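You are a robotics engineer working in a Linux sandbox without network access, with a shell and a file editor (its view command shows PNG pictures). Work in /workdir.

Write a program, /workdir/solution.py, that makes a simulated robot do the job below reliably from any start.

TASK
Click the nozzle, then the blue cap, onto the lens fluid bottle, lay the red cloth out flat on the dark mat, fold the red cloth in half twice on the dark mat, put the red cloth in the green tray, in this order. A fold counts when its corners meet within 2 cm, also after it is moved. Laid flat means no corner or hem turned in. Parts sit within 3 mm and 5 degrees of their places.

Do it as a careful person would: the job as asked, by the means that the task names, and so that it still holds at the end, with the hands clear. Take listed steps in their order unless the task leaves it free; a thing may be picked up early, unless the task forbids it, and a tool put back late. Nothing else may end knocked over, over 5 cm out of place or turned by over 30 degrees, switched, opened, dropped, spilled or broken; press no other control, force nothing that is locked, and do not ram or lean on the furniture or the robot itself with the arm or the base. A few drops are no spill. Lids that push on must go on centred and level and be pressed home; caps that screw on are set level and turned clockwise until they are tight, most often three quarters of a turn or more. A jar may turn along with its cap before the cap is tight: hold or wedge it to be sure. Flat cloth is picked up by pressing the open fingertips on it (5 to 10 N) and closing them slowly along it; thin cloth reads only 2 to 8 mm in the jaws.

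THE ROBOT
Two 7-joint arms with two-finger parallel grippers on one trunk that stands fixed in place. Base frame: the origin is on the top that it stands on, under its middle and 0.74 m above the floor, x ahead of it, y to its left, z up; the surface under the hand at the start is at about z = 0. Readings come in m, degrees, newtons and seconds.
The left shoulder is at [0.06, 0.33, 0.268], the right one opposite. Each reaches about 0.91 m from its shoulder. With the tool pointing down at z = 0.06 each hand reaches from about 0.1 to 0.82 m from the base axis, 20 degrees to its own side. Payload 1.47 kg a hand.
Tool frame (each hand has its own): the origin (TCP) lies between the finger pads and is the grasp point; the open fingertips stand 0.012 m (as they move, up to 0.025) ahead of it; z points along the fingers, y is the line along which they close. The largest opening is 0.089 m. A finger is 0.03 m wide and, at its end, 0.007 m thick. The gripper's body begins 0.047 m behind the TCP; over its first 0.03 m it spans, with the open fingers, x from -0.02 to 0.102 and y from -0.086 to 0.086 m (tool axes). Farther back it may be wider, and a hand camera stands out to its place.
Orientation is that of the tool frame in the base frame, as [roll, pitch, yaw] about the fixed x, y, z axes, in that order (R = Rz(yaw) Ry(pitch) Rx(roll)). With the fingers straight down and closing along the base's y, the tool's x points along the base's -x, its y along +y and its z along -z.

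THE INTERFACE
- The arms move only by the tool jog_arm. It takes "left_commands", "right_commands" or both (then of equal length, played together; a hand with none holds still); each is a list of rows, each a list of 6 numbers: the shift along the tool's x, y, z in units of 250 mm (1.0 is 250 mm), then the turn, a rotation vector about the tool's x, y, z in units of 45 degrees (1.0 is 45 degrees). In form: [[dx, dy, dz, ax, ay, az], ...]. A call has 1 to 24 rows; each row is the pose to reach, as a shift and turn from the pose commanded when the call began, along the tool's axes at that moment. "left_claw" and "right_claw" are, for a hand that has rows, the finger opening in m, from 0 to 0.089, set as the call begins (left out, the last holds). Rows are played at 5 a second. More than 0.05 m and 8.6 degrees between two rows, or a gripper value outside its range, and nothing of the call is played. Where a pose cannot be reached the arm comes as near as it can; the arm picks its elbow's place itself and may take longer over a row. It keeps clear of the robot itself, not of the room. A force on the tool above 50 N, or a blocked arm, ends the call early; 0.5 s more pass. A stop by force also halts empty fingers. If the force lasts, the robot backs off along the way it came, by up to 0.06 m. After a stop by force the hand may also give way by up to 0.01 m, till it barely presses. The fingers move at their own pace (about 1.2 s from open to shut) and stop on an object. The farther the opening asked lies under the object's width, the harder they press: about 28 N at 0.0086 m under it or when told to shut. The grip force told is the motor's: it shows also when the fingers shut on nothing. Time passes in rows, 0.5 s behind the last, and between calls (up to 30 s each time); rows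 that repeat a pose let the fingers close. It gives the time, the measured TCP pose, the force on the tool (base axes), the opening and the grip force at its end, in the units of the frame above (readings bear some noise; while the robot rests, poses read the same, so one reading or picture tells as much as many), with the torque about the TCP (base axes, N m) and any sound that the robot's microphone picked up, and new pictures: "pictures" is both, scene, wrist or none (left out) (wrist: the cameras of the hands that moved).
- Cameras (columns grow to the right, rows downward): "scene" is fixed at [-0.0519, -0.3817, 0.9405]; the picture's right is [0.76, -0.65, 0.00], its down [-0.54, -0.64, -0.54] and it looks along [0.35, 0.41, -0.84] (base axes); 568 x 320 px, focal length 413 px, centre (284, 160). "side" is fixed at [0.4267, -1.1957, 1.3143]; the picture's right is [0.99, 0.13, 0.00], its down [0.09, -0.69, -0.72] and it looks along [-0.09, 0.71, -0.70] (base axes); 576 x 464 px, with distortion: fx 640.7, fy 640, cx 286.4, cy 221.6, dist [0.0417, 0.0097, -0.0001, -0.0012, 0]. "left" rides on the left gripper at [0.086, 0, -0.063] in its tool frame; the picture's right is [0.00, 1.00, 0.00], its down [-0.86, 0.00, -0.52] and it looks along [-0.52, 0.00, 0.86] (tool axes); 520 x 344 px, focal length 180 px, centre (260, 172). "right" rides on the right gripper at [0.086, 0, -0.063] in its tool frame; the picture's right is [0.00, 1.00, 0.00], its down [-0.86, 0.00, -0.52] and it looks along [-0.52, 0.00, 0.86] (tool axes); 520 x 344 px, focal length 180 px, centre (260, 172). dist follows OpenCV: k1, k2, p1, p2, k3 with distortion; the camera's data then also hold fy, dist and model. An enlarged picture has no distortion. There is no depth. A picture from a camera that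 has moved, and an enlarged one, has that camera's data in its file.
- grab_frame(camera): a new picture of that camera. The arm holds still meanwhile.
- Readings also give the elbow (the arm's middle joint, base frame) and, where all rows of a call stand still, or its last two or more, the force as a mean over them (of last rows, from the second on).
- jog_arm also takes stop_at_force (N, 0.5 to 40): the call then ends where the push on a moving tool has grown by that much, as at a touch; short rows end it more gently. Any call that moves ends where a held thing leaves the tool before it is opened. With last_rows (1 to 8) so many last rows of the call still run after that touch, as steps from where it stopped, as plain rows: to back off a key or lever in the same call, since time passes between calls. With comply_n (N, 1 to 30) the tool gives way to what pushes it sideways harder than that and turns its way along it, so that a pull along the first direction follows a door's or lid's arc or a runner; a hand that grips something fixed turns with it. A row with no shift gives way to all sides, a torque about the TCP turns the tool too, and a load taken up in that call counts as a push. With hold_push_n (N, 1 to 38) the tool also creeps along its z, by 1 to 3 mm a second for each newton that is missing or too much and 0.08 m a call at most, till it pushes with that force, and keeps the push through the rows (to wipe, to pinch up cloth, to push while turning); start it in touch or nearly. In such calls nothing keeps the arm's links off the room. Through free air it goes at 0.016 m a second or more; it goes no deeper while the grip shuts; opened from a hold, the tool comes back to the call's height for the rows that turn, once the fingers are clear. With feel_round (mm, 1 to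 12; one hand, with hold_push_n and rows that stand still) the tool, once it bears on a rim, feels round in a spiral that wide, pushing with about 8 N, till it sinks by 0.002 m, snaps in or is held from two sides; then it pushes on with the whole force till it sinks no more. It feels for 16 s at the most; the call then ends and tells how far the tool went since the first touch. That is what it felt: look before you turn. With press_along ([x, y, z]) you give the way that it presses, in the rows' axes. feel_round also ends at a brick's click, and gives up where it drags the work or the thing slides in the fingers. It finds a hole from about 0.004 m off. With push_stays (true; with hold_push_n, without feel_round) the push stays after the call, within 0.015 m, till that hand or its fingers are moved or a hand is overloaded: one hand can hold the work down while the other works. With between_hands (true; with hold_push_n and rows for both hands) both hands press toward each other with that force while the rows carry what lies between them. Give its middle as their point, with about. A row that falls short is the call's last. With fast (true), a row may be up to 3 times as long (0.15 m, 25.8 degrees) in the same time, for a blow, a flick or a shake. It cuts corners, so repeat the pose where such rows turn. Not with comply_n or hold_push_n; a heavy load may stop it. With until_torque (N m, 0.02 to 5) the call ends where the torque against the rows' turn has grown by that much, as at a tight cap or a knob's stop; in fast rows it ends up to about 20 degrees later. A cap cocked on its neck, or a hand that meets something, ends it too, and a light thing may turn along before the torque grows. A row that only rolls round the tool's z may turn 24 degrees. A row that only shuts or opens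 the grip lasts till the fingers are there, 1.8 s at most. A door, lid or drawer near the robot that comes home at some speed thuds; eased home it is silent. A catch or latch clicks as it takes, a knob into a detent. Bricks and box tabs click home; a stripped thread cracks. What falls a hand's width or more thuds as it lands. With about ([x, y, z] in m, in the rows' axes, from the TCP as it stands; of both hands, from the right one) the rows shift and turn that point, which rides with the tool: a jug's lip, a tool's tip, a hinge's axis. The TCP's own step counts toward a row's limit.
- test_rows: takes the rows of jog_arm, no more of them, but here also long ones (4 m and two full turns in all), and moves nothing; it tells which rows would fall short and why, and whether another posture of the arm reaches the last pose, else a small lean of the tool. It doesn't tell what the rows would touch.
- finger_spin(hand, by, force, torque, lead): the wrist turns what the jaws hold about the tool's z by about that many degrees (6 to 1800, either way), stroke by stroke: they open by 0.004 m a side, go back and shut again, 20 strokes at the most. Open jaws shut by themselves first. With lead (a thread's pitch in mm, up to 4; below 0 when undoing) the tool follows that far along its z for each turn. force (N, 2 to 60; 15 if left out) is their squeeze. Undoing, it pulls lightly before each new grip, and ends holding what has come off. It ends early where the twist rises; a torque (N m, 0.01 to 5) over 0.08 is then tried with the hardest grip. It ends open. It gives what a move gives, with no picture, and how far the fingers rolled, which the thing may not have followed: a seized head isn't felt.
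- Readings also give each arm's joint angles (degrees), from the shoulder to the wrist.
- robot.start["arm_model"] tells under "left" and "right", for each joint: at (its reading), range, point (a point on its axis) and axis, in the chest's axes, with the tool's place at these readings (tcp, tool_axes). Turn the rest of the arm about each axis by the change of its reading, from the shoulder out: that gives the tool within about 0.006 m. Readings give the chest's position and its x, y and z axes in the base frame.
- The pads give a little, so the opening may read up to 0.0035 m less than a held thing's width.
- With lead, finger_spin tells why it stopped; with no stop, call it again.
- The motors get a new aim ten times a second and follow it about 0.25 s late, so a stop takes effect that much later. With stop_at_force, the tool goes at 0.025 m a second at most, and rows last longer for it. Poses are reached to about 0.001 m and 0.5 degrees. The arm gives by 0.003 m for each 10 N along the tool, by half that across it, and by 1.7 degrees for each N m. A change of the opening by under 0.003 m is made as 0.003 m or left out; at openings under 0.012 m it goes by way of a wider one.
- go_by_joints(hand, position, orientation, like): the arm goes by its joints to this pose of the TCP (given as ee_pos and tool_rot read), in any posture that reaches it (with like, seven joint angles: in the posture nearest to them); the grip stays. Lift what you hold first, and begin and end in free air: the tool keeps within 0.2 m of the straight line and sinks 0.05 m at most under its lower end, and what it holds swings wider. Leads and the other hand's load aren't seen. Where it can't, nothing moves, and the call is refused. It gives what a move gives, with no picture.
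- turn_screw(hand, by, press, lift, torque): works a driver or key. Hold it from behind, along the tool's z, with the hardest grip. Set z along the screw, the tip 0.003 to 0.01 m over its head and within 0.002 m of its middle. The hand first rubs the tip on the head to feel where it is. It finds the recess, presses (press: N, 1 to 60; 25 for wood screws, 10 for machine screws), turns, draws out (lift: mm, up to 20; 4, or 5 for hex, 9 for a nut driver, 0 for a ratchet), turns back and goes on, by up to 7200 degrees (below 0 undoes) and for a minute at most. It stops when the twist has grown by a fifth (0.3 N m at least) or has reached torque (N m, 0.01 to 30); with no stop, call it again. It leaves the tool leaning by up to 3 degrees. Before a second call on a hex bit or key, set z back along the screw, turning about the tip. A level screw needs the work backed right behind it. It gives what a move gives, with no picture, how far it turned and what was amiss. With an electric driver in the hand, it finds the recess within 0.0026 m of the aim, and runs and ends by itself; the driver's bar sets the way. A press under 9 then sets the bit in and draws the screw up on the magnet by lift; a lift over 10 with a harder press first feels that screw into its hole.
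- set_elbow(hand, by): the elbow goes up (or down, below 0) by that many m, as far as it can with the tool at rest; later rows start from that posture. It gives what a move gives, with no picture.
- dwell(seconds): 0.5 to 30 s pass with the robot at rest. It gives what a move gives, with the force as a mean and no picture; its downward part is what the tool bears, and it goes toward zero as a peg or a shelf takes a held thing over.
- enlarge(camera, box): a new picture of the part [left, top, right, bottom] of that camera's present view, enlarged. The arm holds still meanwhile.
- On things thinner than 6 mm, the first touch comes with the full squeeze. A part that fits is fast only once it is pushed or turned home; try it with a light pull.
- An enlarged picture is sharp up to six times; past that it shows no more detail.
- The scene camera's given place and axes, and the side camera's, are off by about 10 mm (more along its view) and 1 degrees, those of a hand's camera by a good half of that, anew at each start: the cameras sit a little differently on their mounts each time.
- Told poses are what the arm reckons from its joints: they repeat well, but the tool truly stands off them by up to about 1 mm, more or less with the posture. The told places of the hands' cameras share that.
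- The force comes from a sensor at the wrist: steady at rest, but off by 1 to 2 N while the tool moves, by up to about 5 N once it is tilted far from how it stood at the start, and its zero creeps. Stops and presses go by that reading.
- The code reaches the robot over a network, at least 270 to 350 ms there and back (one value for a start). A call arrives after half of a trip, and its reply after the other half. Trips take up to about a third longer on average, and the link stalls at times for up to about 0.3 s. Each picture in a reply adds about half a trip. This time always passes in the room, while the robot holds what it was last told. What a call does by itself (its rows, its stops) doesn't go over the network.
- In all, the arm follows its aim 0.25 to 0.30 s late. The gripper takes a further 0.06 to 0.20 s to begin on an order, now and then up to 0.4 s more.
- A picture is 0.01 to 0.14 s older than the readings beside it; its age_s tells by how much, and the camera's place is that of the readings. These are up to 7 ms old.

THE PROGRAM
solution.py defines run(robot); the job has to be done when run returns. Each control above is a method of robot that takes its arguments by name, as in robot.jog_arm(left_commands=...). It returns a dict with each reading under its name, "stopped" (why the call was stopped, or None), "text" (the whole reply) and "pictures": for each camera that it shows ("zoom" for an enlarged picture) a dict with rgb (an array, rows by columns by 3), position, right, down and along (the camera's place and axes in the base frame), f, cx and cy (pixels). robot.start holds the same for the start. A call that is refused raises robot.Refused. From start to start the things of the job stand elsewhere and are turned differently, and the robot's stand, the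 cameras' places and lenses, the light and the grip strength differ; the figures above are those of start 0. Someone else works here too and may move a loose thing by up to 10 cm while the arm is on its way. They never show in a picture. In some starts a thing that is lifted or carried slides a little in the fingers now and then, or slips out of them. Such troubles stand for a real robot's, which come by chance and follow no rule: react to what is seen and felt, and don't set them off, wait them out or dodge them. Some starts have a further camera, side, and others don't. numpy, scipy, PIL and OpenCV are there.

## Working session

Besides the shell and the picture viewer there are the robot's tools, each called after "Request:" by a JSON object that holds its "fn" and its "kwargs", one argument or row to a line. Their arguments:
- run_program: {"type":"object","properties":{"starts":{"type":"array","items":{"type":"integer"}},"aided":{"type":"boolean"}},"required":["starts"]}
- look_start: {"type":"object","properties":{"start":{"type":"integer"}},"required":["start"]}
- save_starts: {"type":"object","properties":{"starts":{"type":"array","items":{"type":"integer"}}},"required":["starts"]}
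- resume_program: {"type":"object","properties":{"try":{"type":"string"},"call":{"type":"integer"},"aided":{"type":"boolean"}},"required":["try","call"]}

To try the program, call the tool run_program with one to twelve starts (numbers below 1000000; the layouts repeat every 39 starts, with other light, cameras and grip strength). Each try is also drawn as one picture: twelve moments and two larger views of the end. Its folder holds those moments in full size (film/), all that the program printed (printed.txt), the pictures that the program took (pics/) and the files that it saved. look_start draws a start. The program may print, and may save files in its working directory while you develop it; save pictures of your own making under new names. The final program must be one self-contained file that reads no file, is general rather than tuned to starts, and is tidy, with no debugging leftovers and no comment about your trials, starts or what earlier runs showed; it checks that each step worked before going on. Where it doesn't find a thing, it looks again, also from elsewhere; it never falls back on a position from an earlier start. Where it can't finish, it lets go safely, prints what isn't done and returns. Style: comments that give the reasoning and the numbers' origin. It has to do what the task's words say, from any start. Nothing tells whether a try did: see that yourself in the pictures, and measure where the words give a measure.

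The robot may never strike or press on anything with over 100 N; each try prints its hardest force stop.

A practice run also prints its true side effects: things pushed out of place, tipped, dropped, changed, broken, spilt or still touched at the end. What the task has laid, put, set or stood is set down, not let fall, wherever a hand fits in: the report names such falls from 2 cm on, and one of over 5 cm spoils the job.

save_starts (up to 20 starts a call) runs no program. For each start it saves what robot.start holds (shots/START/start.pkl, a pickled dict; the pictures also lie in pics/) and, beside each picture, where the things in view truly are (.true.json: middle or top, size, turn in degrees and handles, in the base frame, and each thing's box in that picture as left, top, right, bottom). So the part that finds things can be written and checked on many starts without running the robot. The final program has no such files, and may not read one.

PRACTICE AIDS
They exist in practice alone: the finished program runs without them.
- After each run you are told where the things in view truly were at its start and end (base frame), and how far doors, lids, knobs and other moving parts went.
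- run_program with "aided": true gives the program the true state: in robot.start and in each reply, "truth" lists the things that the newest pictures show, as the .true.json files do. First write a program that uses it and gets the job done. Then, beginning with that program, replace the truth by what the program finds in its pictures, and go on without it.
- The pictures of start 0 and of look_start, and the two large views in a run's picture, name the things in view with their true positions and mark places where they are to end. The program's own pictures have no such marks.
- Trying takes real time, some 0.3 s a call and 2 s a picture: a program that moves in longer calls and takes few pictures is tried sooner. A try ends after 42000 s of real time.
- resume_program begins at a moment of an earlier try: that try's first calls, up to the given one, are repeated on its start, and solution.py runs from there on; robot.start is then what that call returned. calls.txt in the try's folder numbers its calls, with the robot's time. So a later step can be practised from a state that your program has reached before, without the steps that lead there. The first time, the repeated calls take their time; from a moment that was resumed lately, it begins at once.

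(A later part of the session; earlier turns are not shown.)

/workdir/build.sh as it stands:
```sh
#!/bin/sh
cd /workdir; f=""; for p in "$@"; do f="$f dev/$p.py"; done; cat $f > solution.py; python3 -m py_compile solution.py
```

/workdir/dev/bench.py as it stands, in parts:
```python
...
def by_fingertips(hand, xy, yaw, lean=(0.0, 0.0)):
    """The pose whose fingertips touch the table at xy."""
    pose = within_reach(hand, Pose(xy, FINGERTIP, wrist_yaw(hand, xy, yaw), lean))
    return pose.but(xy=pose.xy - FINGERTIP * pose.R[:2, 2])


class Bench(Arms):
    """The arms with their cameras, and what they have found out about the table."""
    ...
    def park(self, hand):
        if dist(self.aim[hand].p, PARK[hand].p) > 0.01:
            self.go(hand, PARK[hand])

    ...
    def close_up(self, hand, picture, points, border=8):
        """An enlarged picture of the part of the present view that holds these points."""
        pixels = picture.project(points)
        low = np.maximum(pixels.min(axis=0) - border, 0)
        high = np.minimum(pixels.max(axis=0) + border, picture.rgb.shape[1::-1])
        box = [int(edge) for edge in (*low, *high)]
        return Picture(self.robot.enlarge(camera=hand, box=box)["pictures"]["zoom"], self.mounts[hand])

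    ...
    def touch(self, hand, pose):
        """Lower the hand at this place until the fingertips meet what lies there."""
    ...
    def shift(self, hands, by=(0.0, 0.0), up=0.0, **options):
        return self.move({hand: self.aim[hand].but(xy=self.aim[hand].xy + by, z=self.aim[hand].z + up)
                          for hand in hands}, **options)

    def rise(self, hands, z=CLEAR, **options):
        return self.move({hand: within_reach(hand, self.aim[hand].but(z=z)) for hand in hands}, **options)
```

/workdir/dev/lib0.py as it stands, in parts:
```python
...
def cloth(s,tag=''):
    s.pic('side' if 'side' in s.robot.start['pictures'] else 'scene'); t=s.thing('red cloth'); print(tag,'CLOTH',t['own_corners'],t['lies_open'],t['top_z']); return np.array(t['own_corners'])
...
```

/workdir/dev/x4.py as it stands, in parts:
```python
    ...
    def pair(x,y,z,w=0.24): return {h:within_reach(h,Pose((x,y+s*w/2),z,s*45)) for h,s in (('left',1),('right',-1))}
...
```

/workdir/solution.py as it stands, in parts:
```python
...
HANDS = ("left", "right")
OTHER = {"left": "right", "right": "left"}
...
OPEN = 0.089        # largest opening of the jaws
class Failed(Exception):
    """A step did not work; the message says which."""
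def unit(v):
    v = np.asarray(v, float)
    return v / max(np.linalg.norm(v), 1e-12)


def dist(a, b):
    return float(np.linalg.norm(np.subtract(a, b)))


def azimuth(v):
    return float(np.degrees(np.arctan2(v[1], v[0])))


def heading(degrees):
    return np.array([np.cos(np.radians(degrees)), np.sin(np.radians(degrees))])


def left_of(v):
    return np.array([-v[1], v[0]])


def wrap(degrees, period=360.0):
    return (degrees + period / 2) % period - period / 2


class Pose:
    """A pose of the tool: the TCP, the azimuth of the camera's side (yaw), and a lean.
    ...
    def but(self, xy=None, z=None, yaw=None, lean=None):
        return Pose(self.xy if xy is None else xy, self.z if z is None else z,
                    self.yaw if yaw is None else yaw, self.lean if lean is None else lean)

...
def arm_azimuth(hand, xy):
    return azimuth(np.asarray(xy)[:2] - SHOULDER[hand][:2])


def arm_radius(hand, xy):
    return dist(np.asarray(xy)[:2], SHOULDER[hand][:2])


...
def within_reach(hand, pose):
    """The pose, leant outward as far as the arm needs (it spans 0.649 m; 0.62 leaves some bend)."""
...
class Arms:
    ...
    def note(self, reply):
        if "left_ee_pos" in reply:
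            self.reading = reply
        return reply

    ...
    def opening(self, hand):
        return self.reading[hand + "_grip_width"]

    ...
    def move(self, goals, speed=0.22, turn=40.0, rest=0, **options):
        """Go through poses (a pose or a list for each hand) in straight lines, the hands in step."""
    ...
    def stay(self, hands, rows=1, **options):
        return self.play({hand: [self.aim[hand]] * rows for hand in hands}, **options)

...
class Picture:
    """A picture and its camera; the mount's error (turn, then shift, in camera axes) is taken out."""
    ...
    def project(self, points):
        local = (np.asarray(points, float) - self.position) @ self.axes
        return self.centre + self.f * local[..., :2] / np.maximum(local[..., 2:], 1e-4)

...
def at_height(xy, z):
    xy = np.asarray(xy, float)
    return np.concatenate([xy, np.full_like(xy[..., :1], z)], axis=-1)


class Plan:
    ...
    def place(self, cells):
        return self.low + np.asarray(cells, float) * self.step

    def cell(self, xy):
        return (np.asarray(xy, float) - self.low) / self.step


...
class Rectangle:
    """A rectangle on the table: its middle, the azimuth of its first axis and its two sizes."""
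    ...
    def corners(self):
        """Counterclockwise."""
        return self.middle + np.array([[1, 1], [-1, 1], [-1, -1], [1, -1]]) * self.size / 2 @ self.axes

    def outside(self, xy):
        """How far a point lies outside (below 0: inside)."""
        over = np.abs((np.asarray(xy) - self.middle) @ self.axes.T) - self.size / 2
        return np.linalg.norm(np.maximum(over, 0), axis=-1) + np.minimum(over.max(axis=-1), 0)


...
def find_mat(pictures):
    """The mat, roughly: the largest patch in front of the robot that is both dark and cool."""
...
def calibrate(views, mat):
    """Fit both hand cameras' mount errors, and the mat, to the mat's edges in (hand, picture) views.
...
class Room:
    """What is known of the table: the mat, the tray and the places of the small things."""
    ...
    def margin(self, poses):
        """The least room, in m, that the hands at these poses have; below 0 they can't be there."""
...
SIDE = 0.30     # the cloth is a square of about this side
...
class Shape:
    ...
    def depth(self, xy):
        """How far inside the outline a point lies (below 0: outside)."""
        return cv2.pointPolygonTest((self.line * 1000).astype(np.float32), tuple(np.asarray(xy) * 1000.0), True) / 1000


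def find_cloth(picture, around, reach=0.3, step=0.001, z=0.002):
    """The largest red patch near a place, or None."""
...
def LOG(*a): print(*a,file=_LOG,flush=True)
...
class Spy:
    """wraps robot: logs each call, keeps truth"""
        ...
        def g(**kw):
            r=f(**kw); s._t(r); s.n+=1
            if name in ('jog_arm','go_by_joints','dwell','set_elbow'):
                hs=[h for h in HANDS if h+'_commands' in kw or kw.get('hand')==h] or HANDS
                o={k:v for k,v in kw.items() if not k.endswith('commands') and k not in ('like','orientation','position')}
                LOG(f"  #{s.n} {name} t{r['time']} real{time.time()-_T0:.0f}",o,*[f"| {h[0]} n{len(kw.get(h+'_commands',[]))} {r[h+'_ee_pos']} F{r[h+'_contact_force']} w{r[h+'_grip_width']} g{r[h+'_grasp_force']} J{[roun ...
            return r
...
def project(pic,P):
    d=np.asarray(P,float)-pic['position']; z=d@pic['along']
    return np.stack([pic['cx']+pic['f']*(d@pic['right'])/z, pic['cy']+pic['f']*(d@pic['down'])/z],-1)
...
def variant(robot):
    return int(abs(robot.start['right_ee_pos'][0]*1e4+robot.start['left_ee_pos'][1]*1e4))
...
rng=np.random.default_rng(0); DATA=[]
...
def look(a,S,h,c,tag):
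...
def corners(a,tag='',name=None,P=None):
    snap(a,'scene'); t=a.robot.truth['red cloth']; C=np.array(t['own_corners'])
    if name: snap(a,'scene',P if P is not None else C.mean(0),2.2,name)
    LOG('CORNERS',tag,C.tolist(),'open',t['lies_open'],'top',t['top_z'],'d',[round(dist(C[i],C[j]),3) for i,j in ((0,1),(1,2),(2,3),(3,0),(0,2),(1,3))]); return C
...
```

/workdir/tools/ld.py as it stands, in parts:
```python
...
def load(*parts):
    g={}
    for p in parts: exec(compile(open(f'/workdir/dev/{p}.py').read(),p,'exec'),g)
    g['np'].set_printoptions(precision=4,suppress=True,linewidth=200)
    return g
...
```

```bash
cd /workdir && cat > dev/cloth.py <<'E'

def midpoint(poses):
    return (poses["left"].xy + poses["right"].xy) / 2


def bearing(poses):
    """Azimuth of the line from the right hand to the left."""
    return azimuth(poses["left"].xy - poses["right"].xy)


def carried(poses, middle, z, turn=0.0, wider=0.0):
    """Two hands moved as one body: turned about their middle, which goes to a new place."""
    spin = np.array([heading(turn), left_of(heading(turn))]).T
    offsets = {hand: spin @ (pose.xy - midpoint(poses)) for hand, pose in poses.items()}
    return {hand: Pose(middle + offsets[hand] + unit(offsets[hand]) * wider / 2, z, pose.yaw + turn, spin @ pose.lean)
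            for hand, pose in poses.items()}


def by_hand(steps):
    """A list of two-hand poses as two lists of poses, each leant as far as its arm needs."""
    return {hand: [within_reach(hand, step[hand]) for step in steps] for hand in steps[0]}


def grip_at(tip, toward):
    """Where to pinch a tip, and the azimuth (outward) of the ridge that the jaws will raise."""
    if 72 < tip.angle < 108:
        # A square corner is taken just inside one hem, with the ridge along the line that will be
        # pulled taut; the corner itself then ends between the jaws.
        along, across = sorted(tip.arms, key=lambda arm: -arm @ toward)
        return tip.xy + along * 0.012 + across * 0.030, azimuth(-along)
    # Otherwise go in along the middle line until both fingers are on the cloth.
    inside = 0.004 + 0.027 / np.tan(np.radians(np.clip(tip.angle, 60, 100) / 2))
    return tip.xy + tip.inward * inside, azimuth(-tip.inward)


class ClothWork:
    """Lays the cloth flat, folds it twice and puts it in the tray."""

    def __init__(self, bench):
        self.bench, self.room = bench, bench.room
        self.random = np.random.default_rng(0)
        self.place = self.flat_place()
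        self.last_seen = self.room.things["cloth"]

    def flat_place(self):
        """The middle of the flat cloth: as far right as tray and bottle allow, for the right arm's reach."""
        mat = self.room.mat
        for y in np.arange(max(mat.middle[1] - 0.06, 0.10), mat.middle[1] + 0.08, 0.01):
            sheet = Rectangle((mat.middle[0] + 0.03, y), 0, (SIDE + 0.08, SIDE))
            hem = np.linspace(*sheet.corners()[2:], 9)
            if self.room.tray.outside(hem).min() > 0.04 and sheet.outside(self.room.things["bottle"]) > 0.07:
                break
        return sheet.middle

    # ---- seeing

    def view(self, around=None, tag=""):
        """The cloth's shape, from above and enlarged."""
        bench = self.bench
        around = self.last_seen if around is None else around
        for turn in (20, -25, 70, 0):
            hand = "right" if around[1] < self.room.mat.middle[1] - 0.24 else "left"
            yaw = arm_azimuth(hand, around) + (turn if hand == "left" else -turn)
            picture = bench.look(hand, around, 0.42, yaw)
            shape = find_cloth(picture, around, 0.4, 0.002)
            if shape is None:
                around = self.place if hand == "right" else self.room.mat.middle - (0.1, 0.45)
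                continue
            around = self.last_seen = shape.middle
            if shape.whole:
                break
        if shape is None:
            raise Failed("the red cloth is nowhere in sight")
        picture = bench.close_up(hand, picture, at_height(shape.line, 0.002))
        shape = find_cloth(picture, shape.middle, 0.26) or shape
        label(self, shape, picture, hand, tag)  #DEV
        return shape

    # ---- gripping

    def pinch(self, poses, opening=0.045, push=5.0):
        """Pinch up the cloth under each hand and lift it a little; returns the hands that hold it."""
        bench, hands = self.bench, list(poses)
        bench.move({hand: pose.but(z=0.05) for hand, pose in poses.items()}, claw=opening, rest=1)
        for hand, pose in poses.items():
            bench.touch(hand, pose)
        # The push has to stand before the jaws move, since the tool sinks no further while they do.
        bench.stay(hands, 3, hold_push_n=push)
        bench.stay(hands, 2, hold_push_n=push, claw=0.0055)
        return self.tighten(hands)

    def tighten(self, hands):
        """Shut the jaws hard, off the mat: its friction would pass for the grip and leave it weak."""
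        bench = self.bench
        bench.shift(hands, up=0.005)
        bench.stay(hands, claw=0.0)
        LOG("PINCH", [(h, bench.opening(h), bench.reading[h + "_grasp_force"]) for h in hands])  #DEV
        return self.holding(hands)

    def holding(self, hands):
        # Pinched cloth reads 1.5 mm or more in the jaws, empty jaws under 1 mm.
        return [hand for hand in hands if self.bench.opening(hand) > 0.001]

    def let_go(self, hands):
        self.bench.stay(hands, claw=0.05)
        self.bench.shift(hands, up=0.04, speed=0.1)
        self.bench.rise(hands, claw=OPEN)

    # ---- laying flat

    def lay_flat(self):
        """Spread the cloth again and again, each time by its best corners, until it lies flat."""
        ironed = 0
        for _ in range(14):
            shape = self.view(tag="flat")
            on_mat = self.room.mat.outside(shape.line).max() < 0 < self.room.tray.outside(shape.line).min() - 0.005
            if on_mat and is_flat(shape):
                return shape
            if on_mat and is_nearly_flat(shape) and ironed < 2 and self.iron(shape):
                ironed += 1
                continue
            ironed = 0
            plan = self.plan_spread(shape) if self.room.mat.outside(shape.middle) < 0 else None
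            if plan:
                self.spread(*plan)
            else:
                self.fetch(shape)
        raise Failed("the cloth would not lie flat")

    def fetch(self, shape):
        """Lift the cloth by one tip, so that it unfolds by its weight, and draw it out on the mat."""
        bench, options = self.bench, []
        for tip in shape.tips:
            xy, ridge = grip_at(tip, heading(self.random.uniform(0, 360)))
            worth = corner_chance(tip) + 0.2 * self.random.random()
            for hand in HANDS:
                for yaw in (ridge, ridge + 180):
                    pose = by_fingertips(hand, xy, yaw)
                    room = min(self.room.margin({hand: pose}), 0.01) - 0.002 * np.linalg.norm(pose.lean)
                    twist = abs(pose.yaw - arm_azimuth(hand, xy))
                    options.append((worth + 100 * room - twist / 1000 - arm_radius(hand, xy), hand, pose))
        if not options:
            raise Failed("the cloth shows no tip to take it by")
        _, hand, pose = max(options, key=lambda option: option[0])
        mark(self, [pose.xy], "fetch " + hand[0])  #DEV
        bench.park(OTHER[hand])
        bench.go(hand, within_reach(hand, pose.but(z=CLEAR)))
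        if self.pinch({hand: pose}):
            self.draw_out(hand)
        self.let_go([hand])

    def draw_out(self, hand):
        """Carry the cloth, hanging from one hand, to the far side of the mat and draw it back across."""
        bench = self.bench
        held = bench.aim[hand].but(lean=(0, 0))
        way = heading(-80 if hand == "right" else 80)
        start = self.place - way * 0.19 + (-0.05, 0.03)
        yaw = np.clip(held.yaw, *(arm_azimuth(hand, start) + np.array([-110, 110])))
        # Hanging by a corner the cloth is 0.41 m long; from 0.54 m it clears the bottle.
        high = [held.but(z=0.25), held.but(z=0.54), Pose((held.xy + start) / 2, 0.54, (held.yaw + yaw) / 2),
                Pose(start, 0.48, yaw)]
        bench.move({hand: [within_reach(hand, pose) for pose in high]}, rest=5)
        low = [Pose(start + way * run, z, yaw) for run, z in ((0.01, 0.40), (0.33, 0.06), (0.35, 0.035))]
        bench.move({hand: [within_reach(hand, pose) for pose in low]}, speed=0.15)
        self.last_seen = self.place

    def plan_spread(self, shape):
        """The most promising pair of tips that the two hands can take, with the way to carry them."""
        pairs = [(pair_worth(shape, a, b) + 0.2 * self.random.random(), a, b)
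                 for index, a in enumerate(shape.tips) for b in shape.tips[:index] if dist(a.xy, b.xy) > 0.15]
        for _, a, b in sorted(pairs, key=lambda pair: -pair[0])[:8]:
            plans = [*self.ways_to_hang(shape, a, b), *self.ways_to_hang(shape, b, a)]
            if plans:
                LOG("PAIR", a.k, b.k, round(dist(a.xy, b.xy), 2))  #DEV
                return max(plans, key=lambda plan: plan[0])[1:]
        return None

    def ways_to_hang(self, shape, left, right):
        """Workable ways (score, grips, path, direction of the lay) for these tips in these hands."""
        grips = {"left": grip_at(left, unit(right.xy - left.xy)), "right": grip_at(right, unit(left.xy - right.xy))}
        turn = wrap(90 - azimuth(grips["left"][0] - grips["right"][0]))
        if abs(turn) > 115:
            return
        for flips in ((0, 0), (0, 180), (180, 0), (180, 180)):
            poses = {hand: by_fingertips(hand, xy, ridge + flip) for (hand, (xy, ridge)), flip in zip(grips.items(), flips)}
            if max(np.linalg.norm(pose.lean) for pose in poses.values()) > 12:
                continue
            # The cloth is drawn on the way that it already trails, so the same face stays up;
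            # turning it over leaves a strip folded back.
            middle = midpoint(poses)
            way = 1 if (middle - shape.middle) @ heading(-turn) > -0.02 else -1
            hang = np.array([0.225 if way > 0 else self.room.mat.middle[0] + 0.205, self.place[1]])
            upright = {hand: pose.but(lean=(0, 0)) for hand, pose in poses.items()}
            path = [carried(upright, middle + (hang - middle) * t, 0.14 + 0.24 * min(1, 2 * t), turn * t)
                    for t in np.linspace(0, 1, 5)]
            # Near the end of its range a wrist stops turning along, and the cloth twists instead.
            for step in path[1:]:
                step["left"].yaw = np.clip(step["left"].yaw, -150, 140)
                step["right"].yaw = np.clip(step["right"].yaw, -105, 190)
            room = min(self.room.margin({hand: within_reach(hand, pose) for hand, pose in step.items()})
                       for step in [poses, *path])
            if room > 0.002:
                yield min(room, 0.015) - 0.00003 * abs(turn) - 0.002 * sum(flips) / 180, poses, path, way

    def hover(self, poses):
        """Bring both hands over their grips, the right one last and each from its outer side."""
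        for hand in HANDS:
            outward = unit(poses[hand].xy - poses[OTHER[hand]].xy)
            self.bench.go(hand, within_reach(hand, poses[hand].but(xy=poses[hand].xy + 0.03 * outward, z=CLEAR)))

    def pull_taut(self, limit):
        """Part the hands until the cloth between them pulls with 2 N, then ease off."""
        bench = self.bench
        poses = dict(bench.aim)
        middle, z, span = midpoint(poses), poses["left"].z, dist(poses["left"].xy, poses["right"].xy)
        bench.move(carried(poses, middle, z, wider=limit - span), speed=0.025, stop_at_force=2)
        taut = dist(bench.aim["left"].xy, bench.aim["right"].xy) - 0.005
        return carried(poses, middle, z, wider=taut - span), taut

    def spread(self, poses, path, way):
        """Hang the cloth from two tips, pull them apart and draw it down flat across the mat."""
        bench, mat = self.bench, self.room.mat
        mark(self, [p.xy for p in poses.values()], "way %d" % way)  #DEV
        self.hover(poses)
        if len(self.pinch(poses)) < 2:
            return self.let_go(HANDS)
        bench.move(by_hand(path))
        # No two points of the cloth lie farther apart than its diagonal, 0.41 m.
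        taut, span = self.pull_taut(0.42)
        held = self.holding(HANDS)
        LOG("TAUT %.3f" % span, held)  #DEV
        if len(held) < 2:
            for hand in HANDS:
                if hand not in held:
                    bench.park(hand)
            for hand in held:
                self.draw_out(hand)
                self.let_go([hand])
            return
        bench.move(taut, rest=5)
        taut = {hand: pose.but(lean=(0, 0)) for hand, pose in taut.items()}
        begin, end = midpoint(taut)[0], mat.middle[0] + 0.17 if way > 0 else max(mat.middle[0] - 0.15, 0.25)
        y = self.place[1] + max(0, span / 2 - 0.14)
        steps = ((begin + way * 0.02, 0.31), (end - way * 0.05, 0.07), (end, 0.045), (end - way * 0.005, 0.029))
        bench.move(by_hand([carried(taut, np.array([x, y]), z) for x, z in steps]), speed=0.15)
        if span < 0.3 and V.pick("release", (0, 1)):
            # Opening under a light push and drawing on smooths the pinched ridge out again.
            bench.stay(HANDS, 2, hold_push_n=5)
            bench.shift(HANDS, by=(way * 0.025, 0), speed=0.03, rest=1, claw=0.055, hold_push_n=5)
        self.let_go(HANDS)
        self.last_seen = np.array([end - way * 0.13, y])

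    def iron(self, shape):
        """Press on opposite corners and slide them apart, which pulls ridges out. False if out of reach."""
        bench, done = self.bench, False
        for first in (0, 1):
            ends = sorted(shape.corners[first::2], key=lambda corner: -corner[1])
            outward = unit(ends[0] - ends[1])
            poses = {}
            for hand, corner, sign in zip(HANDS, ends, (1, -1)):
                xy = corner - sign * outward * (0.016 + max(0, -shape.depth(corner)))
                poses[hand] = by_fingertips(hand, xy, arm_azimuth(hand, xy))
            apart = carried(poses, midpoint(poses), FINGERTIP, wider=0.04)
            LOG("IRON", self.room.margin(poses), self.room.margin(apart))  #DEV
            if min(self.room.margin(poses), self.room.margin(apart)) < 0:
                continue
            mark(self, [p.xy for p in poses.values()], "iron")  #DEV
            if not done:
                self.hover(poses)
            bench.move({hand: [bench.aim[hand].but(z=0.08), pose.but(z=0.08), pose.but(z=0.045)]
                        for hand, pose in poses.items()}, claw=0.008, rest=1)
            for hand, pose in poses.items():
                bench.touch(hand, pose)
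            push = V.pick("iron", (2.5, 4))
            bench.stay(HANDS, 2, hold_push_n=push)
            bench.move({hand: apart[hand].but(z=bench.aim[hand].z) for hand in HANDS}, speed=0.02, rest=1, hold_push_n=push)
            bench.shift(HANDS, up=0.03, speed=0.05)
            done = True
        return done

    # ---- folding

    # Laying a hanging fold down: (distance before the ridge's last place, height of the TCP). The
    # hems touch down at 0.165 m, and the hands then go on a little farther than they sink, so that
    # the cloth is drawn straight.
    LAY = ((0.19, 0.19), (0.18, 0.165), (0.13, 0.14), (0.03, 0.05), (0.015, 0.032))

    def fold_path(self, poses, ridge, end):
        """Two-hand poses that lift a pinched ridge, turn it to an azimuth and lay it down at `end`."""
        way, turn, middle = heading(ridge - 90), wrap(ridge - bearing(poses)), midpoint(poses)
        hang = [carried(poses, middle + (end - way * self.LAY[0][0] - middle) * t, 0.20, turn * t)
                for t in np.linspace(0, 1, 4)]
        return hang, [carried(poses, end - way * before, z, turn) for before, z in self.LAY]

    def path_room(self, steps):
        return min(self.room.margin(step) for step in steps)

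    def lay_fold(self, poses, ridge, end):
        bench, way = self.bench, heading(ridge - 90)
        hang, lay = self.fold_path(poses, ridge, end)
        bench.move(by_hand(hang + lay[:1]), speed=0.1, turn=25, rest=3)
        truth(self, "hung", shot=True)  #DEV
        bench.move(by_hand(lay[1:]), speed=0.12)
        # Barely open, the fingers brush the standing ridge over as they leave.
        bench.stay(HANDS, 2, claw=0.02)
        bench.move(by_hand([carried(lay[-1], end + way * on, z) for on, z in ((0.01, 0.04), (0.015, CLEAR))]), speed=0.1)
        self.last_seen = end - way * SIDE / 4

    def fold_once(self, shape):
        """Pinch the middle line at both hems and lift: the halves hang face to face, corner on corner."""
        bench, mat, options = self.bench, self.room.mat, []
        hems = (shape.corners + np.roll(shape.corners, -1, axis=0)) / 2
        for index in range(4):
            across = unit(hems[index] - hems[index - 2])
            grips = {"left": hems[index] - across * 0.015, "right": hems[index - 2] + across * 0.015}
            for flips in ((0, 180), (0, 0), (180, 180), (180, 0)):
                poses = {hand: by_fingertips(hand, grips[hand], azimuth(across) + flip) for hand, flip in zip(HANDS, flips)}
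                # The strip is left aslant, so that for the second fold the hands stand side by side.
                for ridge in (125, 130, 135):
                    strip = Rectangle(mat.middle + (0.01, 0.0), ridge, (SIDE, SIDE / 2))
                    while self.room.tray.outside(strip.corners()).min() < 0.03 or strip.outside(self.room.things["bottle"]) < 0.06:
                        strip.middle += (-0.003, 0.01)
                    end = strip.middle + heading(ridge - 90) * SIDE / 4
                    hang, lay = self.fold_path(poses, ridge, end)
                    room = self.path_room([poses, *hang, *lay])
                    options.append((min(room, 0.02) - 0.00002 * abs(wrap(ridge - azimuth(across))), poses, ridge, end))
        room, poses, ridge, end = max(options, key=lambda option: option[0])
        LOG("FOLD1 room %.3f" % room, ridge, end, round(bearing(poses)))  #DEV
        if room < 0:
            return None
        self.hover(poses)
        if len(self.pinch(poses, push=6.0)) < 2:
            self.let_go(HANDS)
            return None
        bench.move(carried(poses, midpoint(poses), 0.10), speed=0.1, rest=1)
        if V.pick("taut1", (0, 1)):
            poses, _ = self.pull_taut(SIDE - 0.015)
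        self.lay_fold(poses, ridge, end)
        return heading(ridge - 90)

    def plan_packet(self, poses):
        """Ridge azimuth and place for the second fold, so that the packet faces a free way to the tray."""
        mat, tray, options = self.room.mat, self.room.tray, []
        for ridge in range(-10, 50, 5):
            way = heading(ridge - 90)
            for middle in mat.middle + np.mgrid[-0.10:0.14:0.03, -0.15:0.12:0.03].reshape(2, -1).T:
                packet = Rectangle(middle, ridge, (SIDE / 2, SIDE / 2))
                end, course = middle + way * SIDE / 4, azimuth(tray.middle - middle)
                route = np.linspace(middle - way * 0.12, tray.middle, 12)
                if mat.outside(packet.corners()).max() > -0.015 or tray.outside(end) < 0.09 or mat.outside(route[0]) > 0:
                    continue
                near = np.linalg.norm(route - self.room.things["bottle"], axis=1).min()
                cost = abs(wrap(course - azimuth(way))) + 0.5 * abs(wrap(course - tray.yaw, 90)) \
                    + 40 * dist(middle, tray.middle) + 2000 * max(0, 0.14 - near)
                options.append((cost, ridge, end))
        for cost, ridge, end in sorted(options, key=lambda option: option[0]):
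            hang, lay = self.fold_path(poses, ridge, end)
            if self.path_room(lay[::2] + hang) > 0.002:
                LOG("PACKET cost %.0f" % cost, ridge, end, "turn %.0f" % wrap(azimuth(tray.middle - end) - ridge + 90))  #DEV
                return ridge, end
        return None
E
cat > dev/fold2x.py <<'E'

    def strip_grips(self, shape, closed):
        """Middles of the strip's closed and open long edges, and the direction from open to closed."""
        edges = (shape.corners + np.roll(shape.corners, -1, axis=0)) / 2
        index = int(np.argmax((edges - shape.middle) @ closed * (shape.sides > 0.22)))
        along = unit(shape.corners[(index + 1) % 4] - shape.corners[index] + shape.corners[index - 2] - shape.corners[index - 1])
        across = -left_of(along)
        # The outline itself, where the middle line crosses it.
        middle = (edges[index] + edges[index - 2]) / 2
        near = shape.line[np.abs((shape.line - middle) @ along) < 0.03]
        offsets = (near - middle) @ across
        return middle + across * np.median(offsets[offsets > 0]), middle + across * np.median(offsets[offsets < 0]), across

    def fold_again(self, shape, closed):
        bench = self.bench
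        for attempt in range(3):
            shut, free, across = self.strip_grips(shape, closed)
            ridge = azimuth(across)
            kind = V.pick("B", ("d60_11", "d60_15", "d66_12", "d50_15", "p12", "p18", "p12l", "d60_11in"))
            op, push, inside, back, lean = {"d60_11": (0.06, 11, 0.014, 0, 0), "d60_15": (0.06, 15, 0.014, 0, 0), "d66_12": (0.068, 11, 0.014, 0, 0),
                                      "d50_15": (0.052, 15, 0.014, 0, 0), "d60_11in": (0.06, 11, 0.029, 0, 0),
                                      "p12": (0.055, 9, 0.008, 0.012, 0), "p18": (0.055, 9, 0.006, 0.018, 0), "p12l": (0.055, 9, 0.016, 0.012, 4)}[kind]
            best = None
            for flip in (180, 0):
                for tilt in (8, 12, 16, 20, 24):
                    poses = {"left": by_fingertips("left", shut - across * 0.012, ridge, -across * tilt),
                             "right": by_fingertips("right", free + across * inside, ridge + flip, across * lean)}
                    room = self.room.margin(poses)
                    if best is None or min(room, 0.012) > best[0] + 0.001:
                        best = (min(room, 0.012), poses, flip, tilt)
            room, poses, flip, tilt = best
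            plan = self.plan_packet(poses)
            LOG("FOLD2", kind, "room %.3f" % room, "flip", flip, "tilt", tilt, "ridge %.0f" % ridge, "sides", shape.sides)
            if room < -0.005 or plan is None:
                return None
            mark(self, [p.xy for p in poses.values()], kind)
            bench.go("left", poses["left"].but(xy=poses["left"].xy + across * 0.08, z=CLEAR))
            bench.go("right", poses["right"].but(z=CLEAR))
            before = truth(self, "strip")
            keep(self, "left", "before")
            if back:
                pose = poses["right"].but(xy=free + across * 0.022)
                bench.move({"right": pose.but(z=0.045)}, claw=op, rest=1)
                bench.touch("right", pose)
                bench.stay(["right"], 2, hold_push_n=3)
                bench.shift(["right"], by=across * back, speed=0.02, rest=1, hold_push_n=3)
                bench.shift(["right"], up=0.02, speed=0.05)
                truth(self, "pushed back")
            held = self.pinch({"right": poses["right"]}, op, push)
            after = truth(self, "B", shot=True)
            keep(self, "left", "after"); keep(self, "right", "own")
            along = left_of(across); drawn = -np.sign((before[:, :2] - shape.middle) @ along) * ((after - before)[:, :2] @ along)
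            LOG("DRAWN", kind, "try", attempt, (drawn * 1000).round(), "across", ((after - before)[:, :2] @ across * 1000).round(), "z", before[:, 2], "w", bench.opening("right"))
            ok = np.sort(drawn)[0] > 0.010
            if held and (ok or attempt == 2 or (back and np.sort(drawn)[2] > 0.012)):
                break
            bench.shift(["right"], up=-0.004)
            bench.stay(["right"], 3, hold_push_n=4)
            bench.stay(["right"], 2, hold_push_n=4, claw=op)
            bench.rise(["right"])
            truth(self, "undone")
            shape = self.view(tag="strip")
        else:
            return None
        bench.move({"left": poses["left"].but(xy=poses["left"].xy + across * 0.01, z=0.08)})
        if not self.pinch({"left": poses["left"]}, 0.055, 9):
            self.let_go(HANDS)
            return None
        truth(self, "A")
        self.lay_fold(poses, *plan)
        return heading(plan[0] - 90)

    def to_tray(self, shape, front):
        bench, tray, hand = self.bench, self.room.tray, "right"
        edges = (shape.corners + np.roll(shape.corners, -1, axis=0)) / 2
        index = int(np.argmax(edges @ front))
        front = -left_of(unit(shape.corners[(index + 1) % 4] - shape.corners[index]))
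        near = shape.line[(np.abs((shape.line - edges[index]) @ left_of(front)) < 0.02) & ((shape.line - shape.middle) @ front > 0)]
        edge = edges[index] + front * np.max((near - edges[index]) @ front)
        op, push, lean, still = V.pick("op", (0.05, 0.06, 0.07)), V.pick("push", (6, 11)), V.pick("lean", (0, 6)), V.pick("still", (1, 1, 1, 0))
        grip = edge - front * (op / 2 - 0.006)
        pose = min((by_fingertips(hand, grip, azimuth(front) + side, -front * lean) for side in (90, -90)),
                   key=lambda p: abs(p.yaw - arm_azimuth(hand, grip)))
        mark(self, [grip], "op%.0f F%d l%d s%d" % (op * 1000, push, lean, still))
        bench.park("left")
        bench.go(hand, within_reach(hand, pose.but(z=CLEAR)))
        before = truth(self, "packet")
        bench.move({hand: pose.but(z=0.05)}, claw=op, rest=1)
        bench.touch(hand, pose)
        bench.stay([hand], 3, hold_push_n=push)
        for width in np.linspace(op, 0.0055, 5 if still else 2)[1:]:
            bench.move({hand: pose.but(xy=pose.xy - front * still * (op - width) / 2, z=bench.aim[hand].z)}, rest=1, hold_push_n=push, claw=width)
        held = self.tighten([hand])
        after = truth(self, "edge", shot=True)
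        LOG("EDGE", op, push, lean, still, "w", bench.opening(hand), "moved", ((after - before)[:, :2] @ front * 1000).round())
        if not held:
            self.let_go([hand])
            return False
        start = bench.aim[hand]
        length = float(np.max((start.xy - shape.line) @ front))
        way = unit(tray.middle - start.xy)
        end = tray.middle + way * (length / 2 - 0.012)
        turn, top = wrap(azimuth(way) - azimuth(front)), V.pick("top", (0.062, 0.075))
        path = []
        for xy in np.linspace(start.xy, end, 16)[1:]:
            run = dist(xy, start.xy)
            z = min(0.04 + run * 0.6, top, np.interp(tray.outside(xy), (-0.1, -0.04), (0.05, top)) if (xy - tray.middle) @ way < 0 else 0.05)
            path.append(within_reach(hand, Pose(xy, z, start.yaw + turn * (1 - np.exp(-run / 0.1)))))
        path[-1] = path[-1].but(z=0.036)
        bench.move({hand: path}, speed=0.06, rest=1)
        truth(self, "in", shot=True)
        bench.stay([hand], 2, claw=0.02)
        bench.move({hand: [path[-1].but(xy=end + way * 0.015, z=0.05), within_reach(hand, path[-1].but(xy=end + way * 0.015, z=CLEAR))]}, speed=0.1)
        self.last_seen = tray.middle
        return True
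E
cat > dev/aid.py <<'E'

class Var:
    def __init__(s): s.rng=np.random.default_rng(0); s.now={}
    def pick(s,name,opts):
        v=opts[int(s.rng.integers(len(opts)))]; s.now[name]=v; LOG('PICK',name,v); return v
V=Var(); DATA=[]; COUNT=[0]
def spread_of(C): return max(dist(a,b) for a in C for b in C)
def truth(w,tag,shot=False):
    b=w.bench; pic=b.note(b.robot.grab_frame(camera='scene'))['pictures']['scene']; t=b.robot.truth['red cloth']; C=np.array(t['own_corners'])
    if shot:
        u,v=project(pic,(C.mean(0)+b.aim['right'].p)/2); l=np.clip(u-130,0,568-260); tp=np.clip(v-73,0,320-146)
        z=b.robot.enlarge(camera='scene',box=[int(l),int(tp),int(l+260),int(tp+146)])['pictures']['zoom']; cv2.imwrite(f's_{COUNT[0]:02d}_{tag}.jpg',z['rgb'][:,:,::-1])
    LOG('TRUTH',tag,C.tolist(),'open',t['lies_open'],'top',t['top_z'],'d',[round(dist(C[i],C[j])*1000) for i,j in ((0,1),(1,2),(2,3),(3,0),(0,2),(1,3))]); return C
def keep(w,hand,tag):
    b=w.bench; pic=b.picture(hand); DATA.append(dict(tag=tag,n=COUNT[0],pic=pic.data,mount=b.mounts[hand],truth=b.robot.truth['red cloth'],hand=hand,aim={h:(p.p,p.yaw,p.lean) for h,p in b.aim.items()}))
def label(w,sh,pic,hand,tag):
    b=w.bench; t=b.robot.truth['red cloth']; C=np.array(t['own_corners']); COUNT[0]+=1
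    for tip in sh.tips:
        d=np.linalg.norm(C[:,:2]-tip.xy,axis=1); tip.k=int(np.argmin(d)) if d.min()<0.011 else None; tip.high=tip.k is not None and C[tip.k,2]>0.004
    LOG('LOOK',COUNT[0],tag,'call',b.robot.n,'t',b.reading['time'],'area %.3f'%(sh.area/SIDE**2),'open',t['lies_open'],'top',t['top_z'],'sides',(sh.sides*1000).round(),'miss',(sh.missing*1000).round(),'d',[round(dist(C[i],C[j])*1000) for i,j in ((0,1),(1,2),(2,3),(3,0),(0,2),(1,3))],[(tp.k,round(tp.angle)) for tp in sh.tips])
    DATA.append(dict(tag=tag,n=COUNT[0],pic=pic.data,mount=b.mounts[hand],truth=t,mid=sh.middle)); pickle.dump(DATA,open('data.pkl','wb'))
    im=np.ascontiguousarray(np.clip(sh.plan.rgb,0,255).astype(np.uint8)[::-1,:,::-1]); w.im=im; w.plan=sh.plan; w.name=f'v_{COUNT[0]:02d}{tag}.jpg'; sh.C=C
    for q in C: x,y=sh.plan.cell(q[:2]).astype(int); cv2.circle(im,(x,len(im)-1-y),3,(0,255,255),-1)
    cv2.putText(im,'%.2f'%t['lies_open'],(420,40),0,1.1,(255,255,255),2); cv2.imwrite(w.name,im)
def mark(w,pts,note=''):
    for p in pts: x,y=w.plan.cell(p).astype(int); cv2.circle(w.im,(x,len(w.im)-1-y),8,(255,255,0),2)
    cv2.putText(w.im,note,(10,505),0,1.1,(255,255,255),2); cv2.imwrite(w.name,w.im)
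def setup(robot):
    b=Bench(Spy(robot)); T=b.robot.truth; V.rng=np.random.default_rng(variant(robot)); pics=[]
    b.park('left')
    for h,xy,z,yaw in (('right',(0.36,0.0),0.36,-80),('right',(0.26,-0.03),0.40,10),('right',(0.28,0.03),0.42,100),('left',(0.38,0.18),0.45,0),('left',(0.36,0.12),0.36,-100),('left',(0.38,0.25),0.40,90)):
        pics.append((h,b.look(h,xy,z,yaw).data))
    mat=find_mat([Picture(p) for _,p in pics]); b.mounts,mat,res,_=calibrate(pics,mat); r=b.room
    r.mat=mat; r.tray=Rectangle(T['green tray']['centre'][:2],T['green tray']['yaw'],(0.222,0.222)); r.things['bottle']=np.array(T['lens fluid bottle']['centre'][:2]); r.things['cloth']=np.array(T['red cloth']['centre'][:2])
    pickle.dump((b.mounts,mat.middle,mat.yaw,mat.size),open('calib.pkl','wb')); return b
E
cat > dev/aid2.py <<'E'
def corner_chance(t): return (t.k is not None)*(1.0-0.3*t.high)-min(abs(t.angle-90)/60,0.5)-t.blunt*20
def pair_worth(sh,A,B):
    adj=A.k is not None and B.k is not None and (A.k-B.k)%2==1
    return corner_chance(A)+corner_chance(B)+adj*1.5+min(dist(A.xy,B.xy),0.3)*4
def is_flat(sh): return sh.area>0.99*SIDE**2 and sh.sides.min()>0.28 and sh.missing.max()<0.010
def is_nearly_flat(sh): return sh.area>0.89*SIDE**2 and sh.sides.min()>0.24 and sh.missing.max()<0.017
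E
cat > dev/r8.py <<'E'
def run(robot):
    b=setup(robot); w=ClothWork(b); LOG('PLACE',w.place)
    for cycle in range(CYCLES):
        if time.time()-_T0>LIMIT: break
        try:
            sh=w.lay_flat(); LOG('STAGE flat')
            closed=w.fold_once(sh)
            if closed is None: LOG('STAGE fold1 none'); w.fetch(w.view(tag='x')); continue
            sh=w.view(tag='strip'); LOG('STAGE fold1')
            if not (0.13<sh.sides.min() and np.sort(sh.sides)[1]<0.17 and np.sort(sh.sides)[2]>0.26): continue
            front=w.fold_again(sh,closed)
            if front is None: LOG('STAGE fold2 none'); continue
            sh=w.view(tag='packet'); LOG('STAGE fold2 spread %.0f'%(1000*spread_of(sh.C)))
            ok=w.to_tray(sh,front)
            sh=w.view(tag='tray'); LOG('STAGE tray',ok,'spread %.0f'%(1000*spread_of(sh.C)))
        except (Failed,robot.Refused) as e: LOG('EXC',repr(e)[:300]); w.let_go(HANDS)
        except Exception: LOG('EXC',traceback.format_exc()); break
CYCLES=1; LIMIT=3000
E
./build.sh motion vision space clothsee bench cloth fold2x devtools aid aid2 r8 && python3 - <<'E'
# dry check of the planners on all layouts
import sys,json,glob,time,os
os.chdir('/tmp'); g={}; exec(open('/workdir/solution.py').read(),g); globals().update(g)
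out=[]; g['LOG']=lambda *a:out.append(' '.join(map(str,a)))
for s in range(39):
    T={}
    for f in glob.glob(f'/workdir/shots/{s}/pics/*.true.json'):
        for t in json.load(open(f))['things']: T[t['name']]=t
    class B: pass
    b=B(); r=b.room=Room(); r.mat=Rectangle(T['dark mat']['top'][:2],0,(0.45,0.5)); r.tray=Rectangle(T['green tray']['centre'][:2],T['green tray']['yaw'],(0.222,0.222)); r.things=dict(bottle=np.array(T['lens fluid bottle']['centre'][:2]),cloth=0)
    w=ClothWork(b); out.clear(); t0=time.time()
    sh=B(); sh.corners=Rectangle(w.place,0,(.29,.29)).corners()
    class Stop(Exception): pass
    def hov(p): raise Stop
    w.hover=hov
    try: w.fold_once(sh)
    except Stop: pass
    ridge=int(out[0].split()[3]); end=np.array(out[0].split('[')[1].split(']')[0].split(),float); u=heading(ridge-90); mid=end-u*0.0725
    poses={'left':by_fingertips('left',mid+u*0.06,ridge-90,-u*12),'right':by_fingertips('right',mid-u*0.058,ridge+90)}
    w.plan_packet(poses)
    print(s,(w.place-r.mat.middle).round(2),out[0],'strip',(mid-r.mat.middle).round(2),'m2 %.3f'%r.margin(poses),out[1:],'%.1fs'%(time.time()-t0))
E
```

```text
0 [0.03 0.02] FOLD1 room 0.019 125 [0.4744 0.2716] 90 strip [0.01 0.  ] m2 0.008 ['PACKET cost 25 40 [0.4116 0.1145] turn -3'] 0.6s
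1 [ 0.03 -0.06] FOLD1 room -0.002 135 [0.4163 0.2813] 90 strip [0.01 0.  ] m2 0.006 ['PACKET cost 26 30 [0.4412 0.0472] turn -15'] 0.7s
2 [ 0.03 -0.03] FOLD1 room 0.019 125 [0.4744 0.1716] 90 strip [0.01 0.  ] m2 0.007 ['PACKET cost 22 25 [ 0.4556 -0.0257] turn -0'] 0.4s
3 [ 0.03 -0.05] FOLD1 room 0.019 125 [0.4744 0.2216] 90 strip [0.01 0.  ] m2 0.010 ['PACKET cost 34 35 [0.4366 0.0606] turn -3'] 0.6s
4 [ 0.03 -0.05] FOLD1 room 0.019 125 [0.4744 0.2216] 90 strip [0.01 0.  ] m2 0.010 ['PACKET cost 74 35 [0.4066 0.0606] turn -8'] 2.4s
5 [0.03 0.04] FOLD1 room 0.019 125 [0.4654 0.2516] 90 strip [0.   0.03] m2 0.012 ['PACKET cost 33 40 [0.3516 0.0945] turn 3'] 0.8s
6 [0.03 0.02] FOLD1 room 0.019 125 [0.4744 0.1216] 90 strip [0.01 0.  ] m2 0.004 ['PACKET cost 28 30 [0.4613 0.0172] turn 1'] 0.4s
7 [ 0.03 -0.05] FOLD1 room 0.019 130 [0.4205 0.2266] 90 strip [ 0.01 -0.  ] m2 0.009 ['PACKET cost 36 30 [0.3812 0.0572] turn -2'] 0.3s
8 [0.03 0.02] FOLD1 room 0.019 125 [0.4744 0.2216] 90 strip [0.01 0.  ] m2 0.010 ['PACKET cost 22 35 [0.4366 0.0606] turn -4'] 0.4s
9 [0.03 0.05] FOLD1 room 0.019 125 [0.4744 0.2216] 90 strip [0.01 0.  ] m2 0.010 ['PACKET cost 29 45 [0.3563 0.1287] turn 0'] 0.7s
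10 [ 0.03 -0.06] FOLD1 room -0.002 135 [0.4163 0.2813] 90 strip [0.01 0.  ] m2 0.006 ['PACKET cost 34 35 [0.3866 0.0806] turn -2'] 0.6s
11 [ 0.03 -0.03] FOLD1 room 0.019 125 [0.4744 0.2716] 90 strip [0.01 0.  ] m2 0.008 ['PACKET cost 103 40 [0.4116 0.1145] turn -3'] 2.0s
12 [ 0.03 -0.06] FOLD1 room -0.002 135 [0.4163 0.2813] 90 strip [0.01 0.  ] m2 0.006 ['PACKET cost 38 35 [0.4466 0.0806] turn -29'] 1.3s
13 [ 0.03 -0.01] FOLD1 room -0.001 135 [0.4163 0.2813] 180 strip [0.01 0.  ] m2 0.006 ['PACKET cost 29 40 [0.3916 0.1145] turn -2'] 0.6s
14 [0.03 0.  ] FOLD1 room 0.019 125 [0.4744 0.2216] 90 strip [0.01 0.  ] m2 0.010 ['PACKET cost 35 40 [0.3816 0.0945] turn -1'] 0.7s
15 [0.03 0.02] FOLD1 room 0.019 125 [0.4154 0.2016] 90 strip [0.   0.03] m2 0.014 ['PACKET cost 32 40 [0.3016 0.0145] turn 4'] 0.4s
16 [ 0.03 -0.03] FOLD1 room 0.019 125 [0.4744 0.2716] 90 strip [0.01 0.  ] m2 0.008 ['PACKET cost 61 40 [0.3516 0.1145] turn 0'] 2.6s
17 [0.03 0.01] FOLD1 room -0.001 135 [0.4163 0.2813] 179 strip [0.01 0.  ] m2 0.006 ['PACKET cost 23 40 [0.3616 0.1145] turn -6'] 0.5s
18 [ 0.03 -0.04] FOLD1 room 0.019 125 [0.4744 0.2216] 90 strip [0.01 0.  ] m2 0.010 ['PACKET cost 28 35 [0.4066 0.0606] turn -4'] 0.8s
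19 [ 0.03 -0.02] FOLD1 room 0.019 125 [0.4744 0.2216] 90 strip [0.01 0.  ] m2 0.010 ['PACKET cost 16 30 [0.4613 0.0272] turn -2'] 0.3s
20 [ 0.03 -0.01] FOLD1 room -0.001 135 [0.4163 0.2813] 180 strip [0.01 0.  ] m2 0.006 ['PACKET cost 26 35 [0.3566 0.0806] turn 2'] 0.7s
21 [ 0.03 -0.01] FOLD1 room 0.019 125 [0.4744 0.2216] 90 strip [0.01 0.  ] m2 0.010 ['PACKET cost 30 40 [0.3516 0.0645] turn 1'] 0.5s
22 [0.03 0.02] FOLD1 room 0.019 135 [0.4603 0.3013] 179 strip [0.   0.02] m2 0.003 [] 2.0s
23 [0.03 0.02] FOLD1 room 0.019 125 [0.4744 0.1216] 90 strip [0.01 0.  ] m2 0.004 ['PACKET cost 21 15 [ 0.4738 -0.11  ] turn -2'] 0.4s
24 [0.03 0.02] FOLD1 room -0.001 135 [0.4163 0.2813] 179 strip [0.01 0.  ] m2 0.006 ['PACKET cost 17 40 [0.3616 0.1145] turn -2'] 0.3s
25 [ 0.03 -0.02] FOLD1 room -0.002 135 [0.4163 0.2813] 180 strip [0.01 0.  ] m2 0.006 ['PACKET cost 67 40 [0.3616 0.1145] turn -7'] 2.2s
26 [ 0.03 -0.04] FOLD1 room 0.019 125 [0.4744 0.2216] 90 strip [0.01 0.  ] m2 0.010 ['PACKET cost 22 30 [0.4313 0.0272] turn -3'] 0.4s
27 [0.03 0.  ] FOLD1 room -0.001 135 [0.4163 0.2813] 179 strip [0.01 0.  ] m2 0.006 ['PACKET cost 22 35 [0.4166 0.0806] turn -12'] 0.5s
28 [ 0.03 -0.06] FOLD1 room -0.002 135 [0.4163 0.2813] 90 strip [0.01 0.  ] m2 0.006 ['PACKET cost 31 30 [0.4113 0.0472] turn -2'] 0.5s
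29 [0.03 0.03] FOLD1 room 0.019 125 [0.4744 0.1216] 90 strip [0.01 0.  ] m2 0.004 ['PACKET cost 32 35 [ 0.3766 -0.0094] turn 3'] 0.3s
30 [0.03 0.04] FOLD1 room 0.019 125 [0.4654 0.2016] 90 strip [0.   0.03] m2 0.010 ['PACKET cost 39 35 [0.3466 0.0706] turn -11'] 1.0s
31 [ 0.03 -0.02] FOLD1 room 0.019 125 [0.4744 0.2216] 90 strip [0.01 0.  ] m2 0.010 ['PACKET cost 35 35 [0.4066 0.0606] turn -2'] 0.6s
32 [ 0.03 -0.02] FOLD1 room 0.019 125 [0.4744 0.2216] 90 strip [0.01 0.  ] m2 0.010 ['PACKET cost 37 35 [0.4066 0.0606] turn -4'] 0.7s
33 [0.03 0.05] FOLD1 room 0.019 125 [0.4744 0.2216] 90 strip [0.01 0.  ] m2 0.010 ['PACKET cost 30 45 [0.3563 0.1287] turn -1'] 0.3s
34 [0.03 0.05] FOLD1 room -0.007 130 [0.4205 0.2766] 179 strip [ 0.01 -0.  ] m2 0.012 ['PACKET cost 25 45 [0.3363 0.1187] turn 1'] 0.3s
35 [ 0.03 -0.01] FOLD1 room 0.019 125 [0.4744 0.2716] 90 strip [0.01 0.  ] m2 0.008 ['PACKET cost 22 35 [0.4366 0.0806] turn 1'] 0.5s
36 [ 0.03 -0.06] FOLD1 room 0.019 125 [0.4744 0.2216] 90 strip [0.01 0.  ] m2 0.010 ['PACKET cost 53 30 [0.4613 0.0272] turn -5'] 1.6s
37 [ 0.03 -0.04] FOLD1 room 0.019 125 [0.4744 0.2716] 90 strip [0.01 0.  ] m2 0.008 ['PACKET cost 32 40 [0.4116 0.1145] turn -1'] 0.7s
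38 [ 0.03 -0.01] FOLD1 room 0.019 125 [0.4744 0.2716] 90 strip [0.01 0.  ] m2 0.008 ['PACKET cost 30 40 [0.4116 0.1145] turn 1'] 0.7s
```

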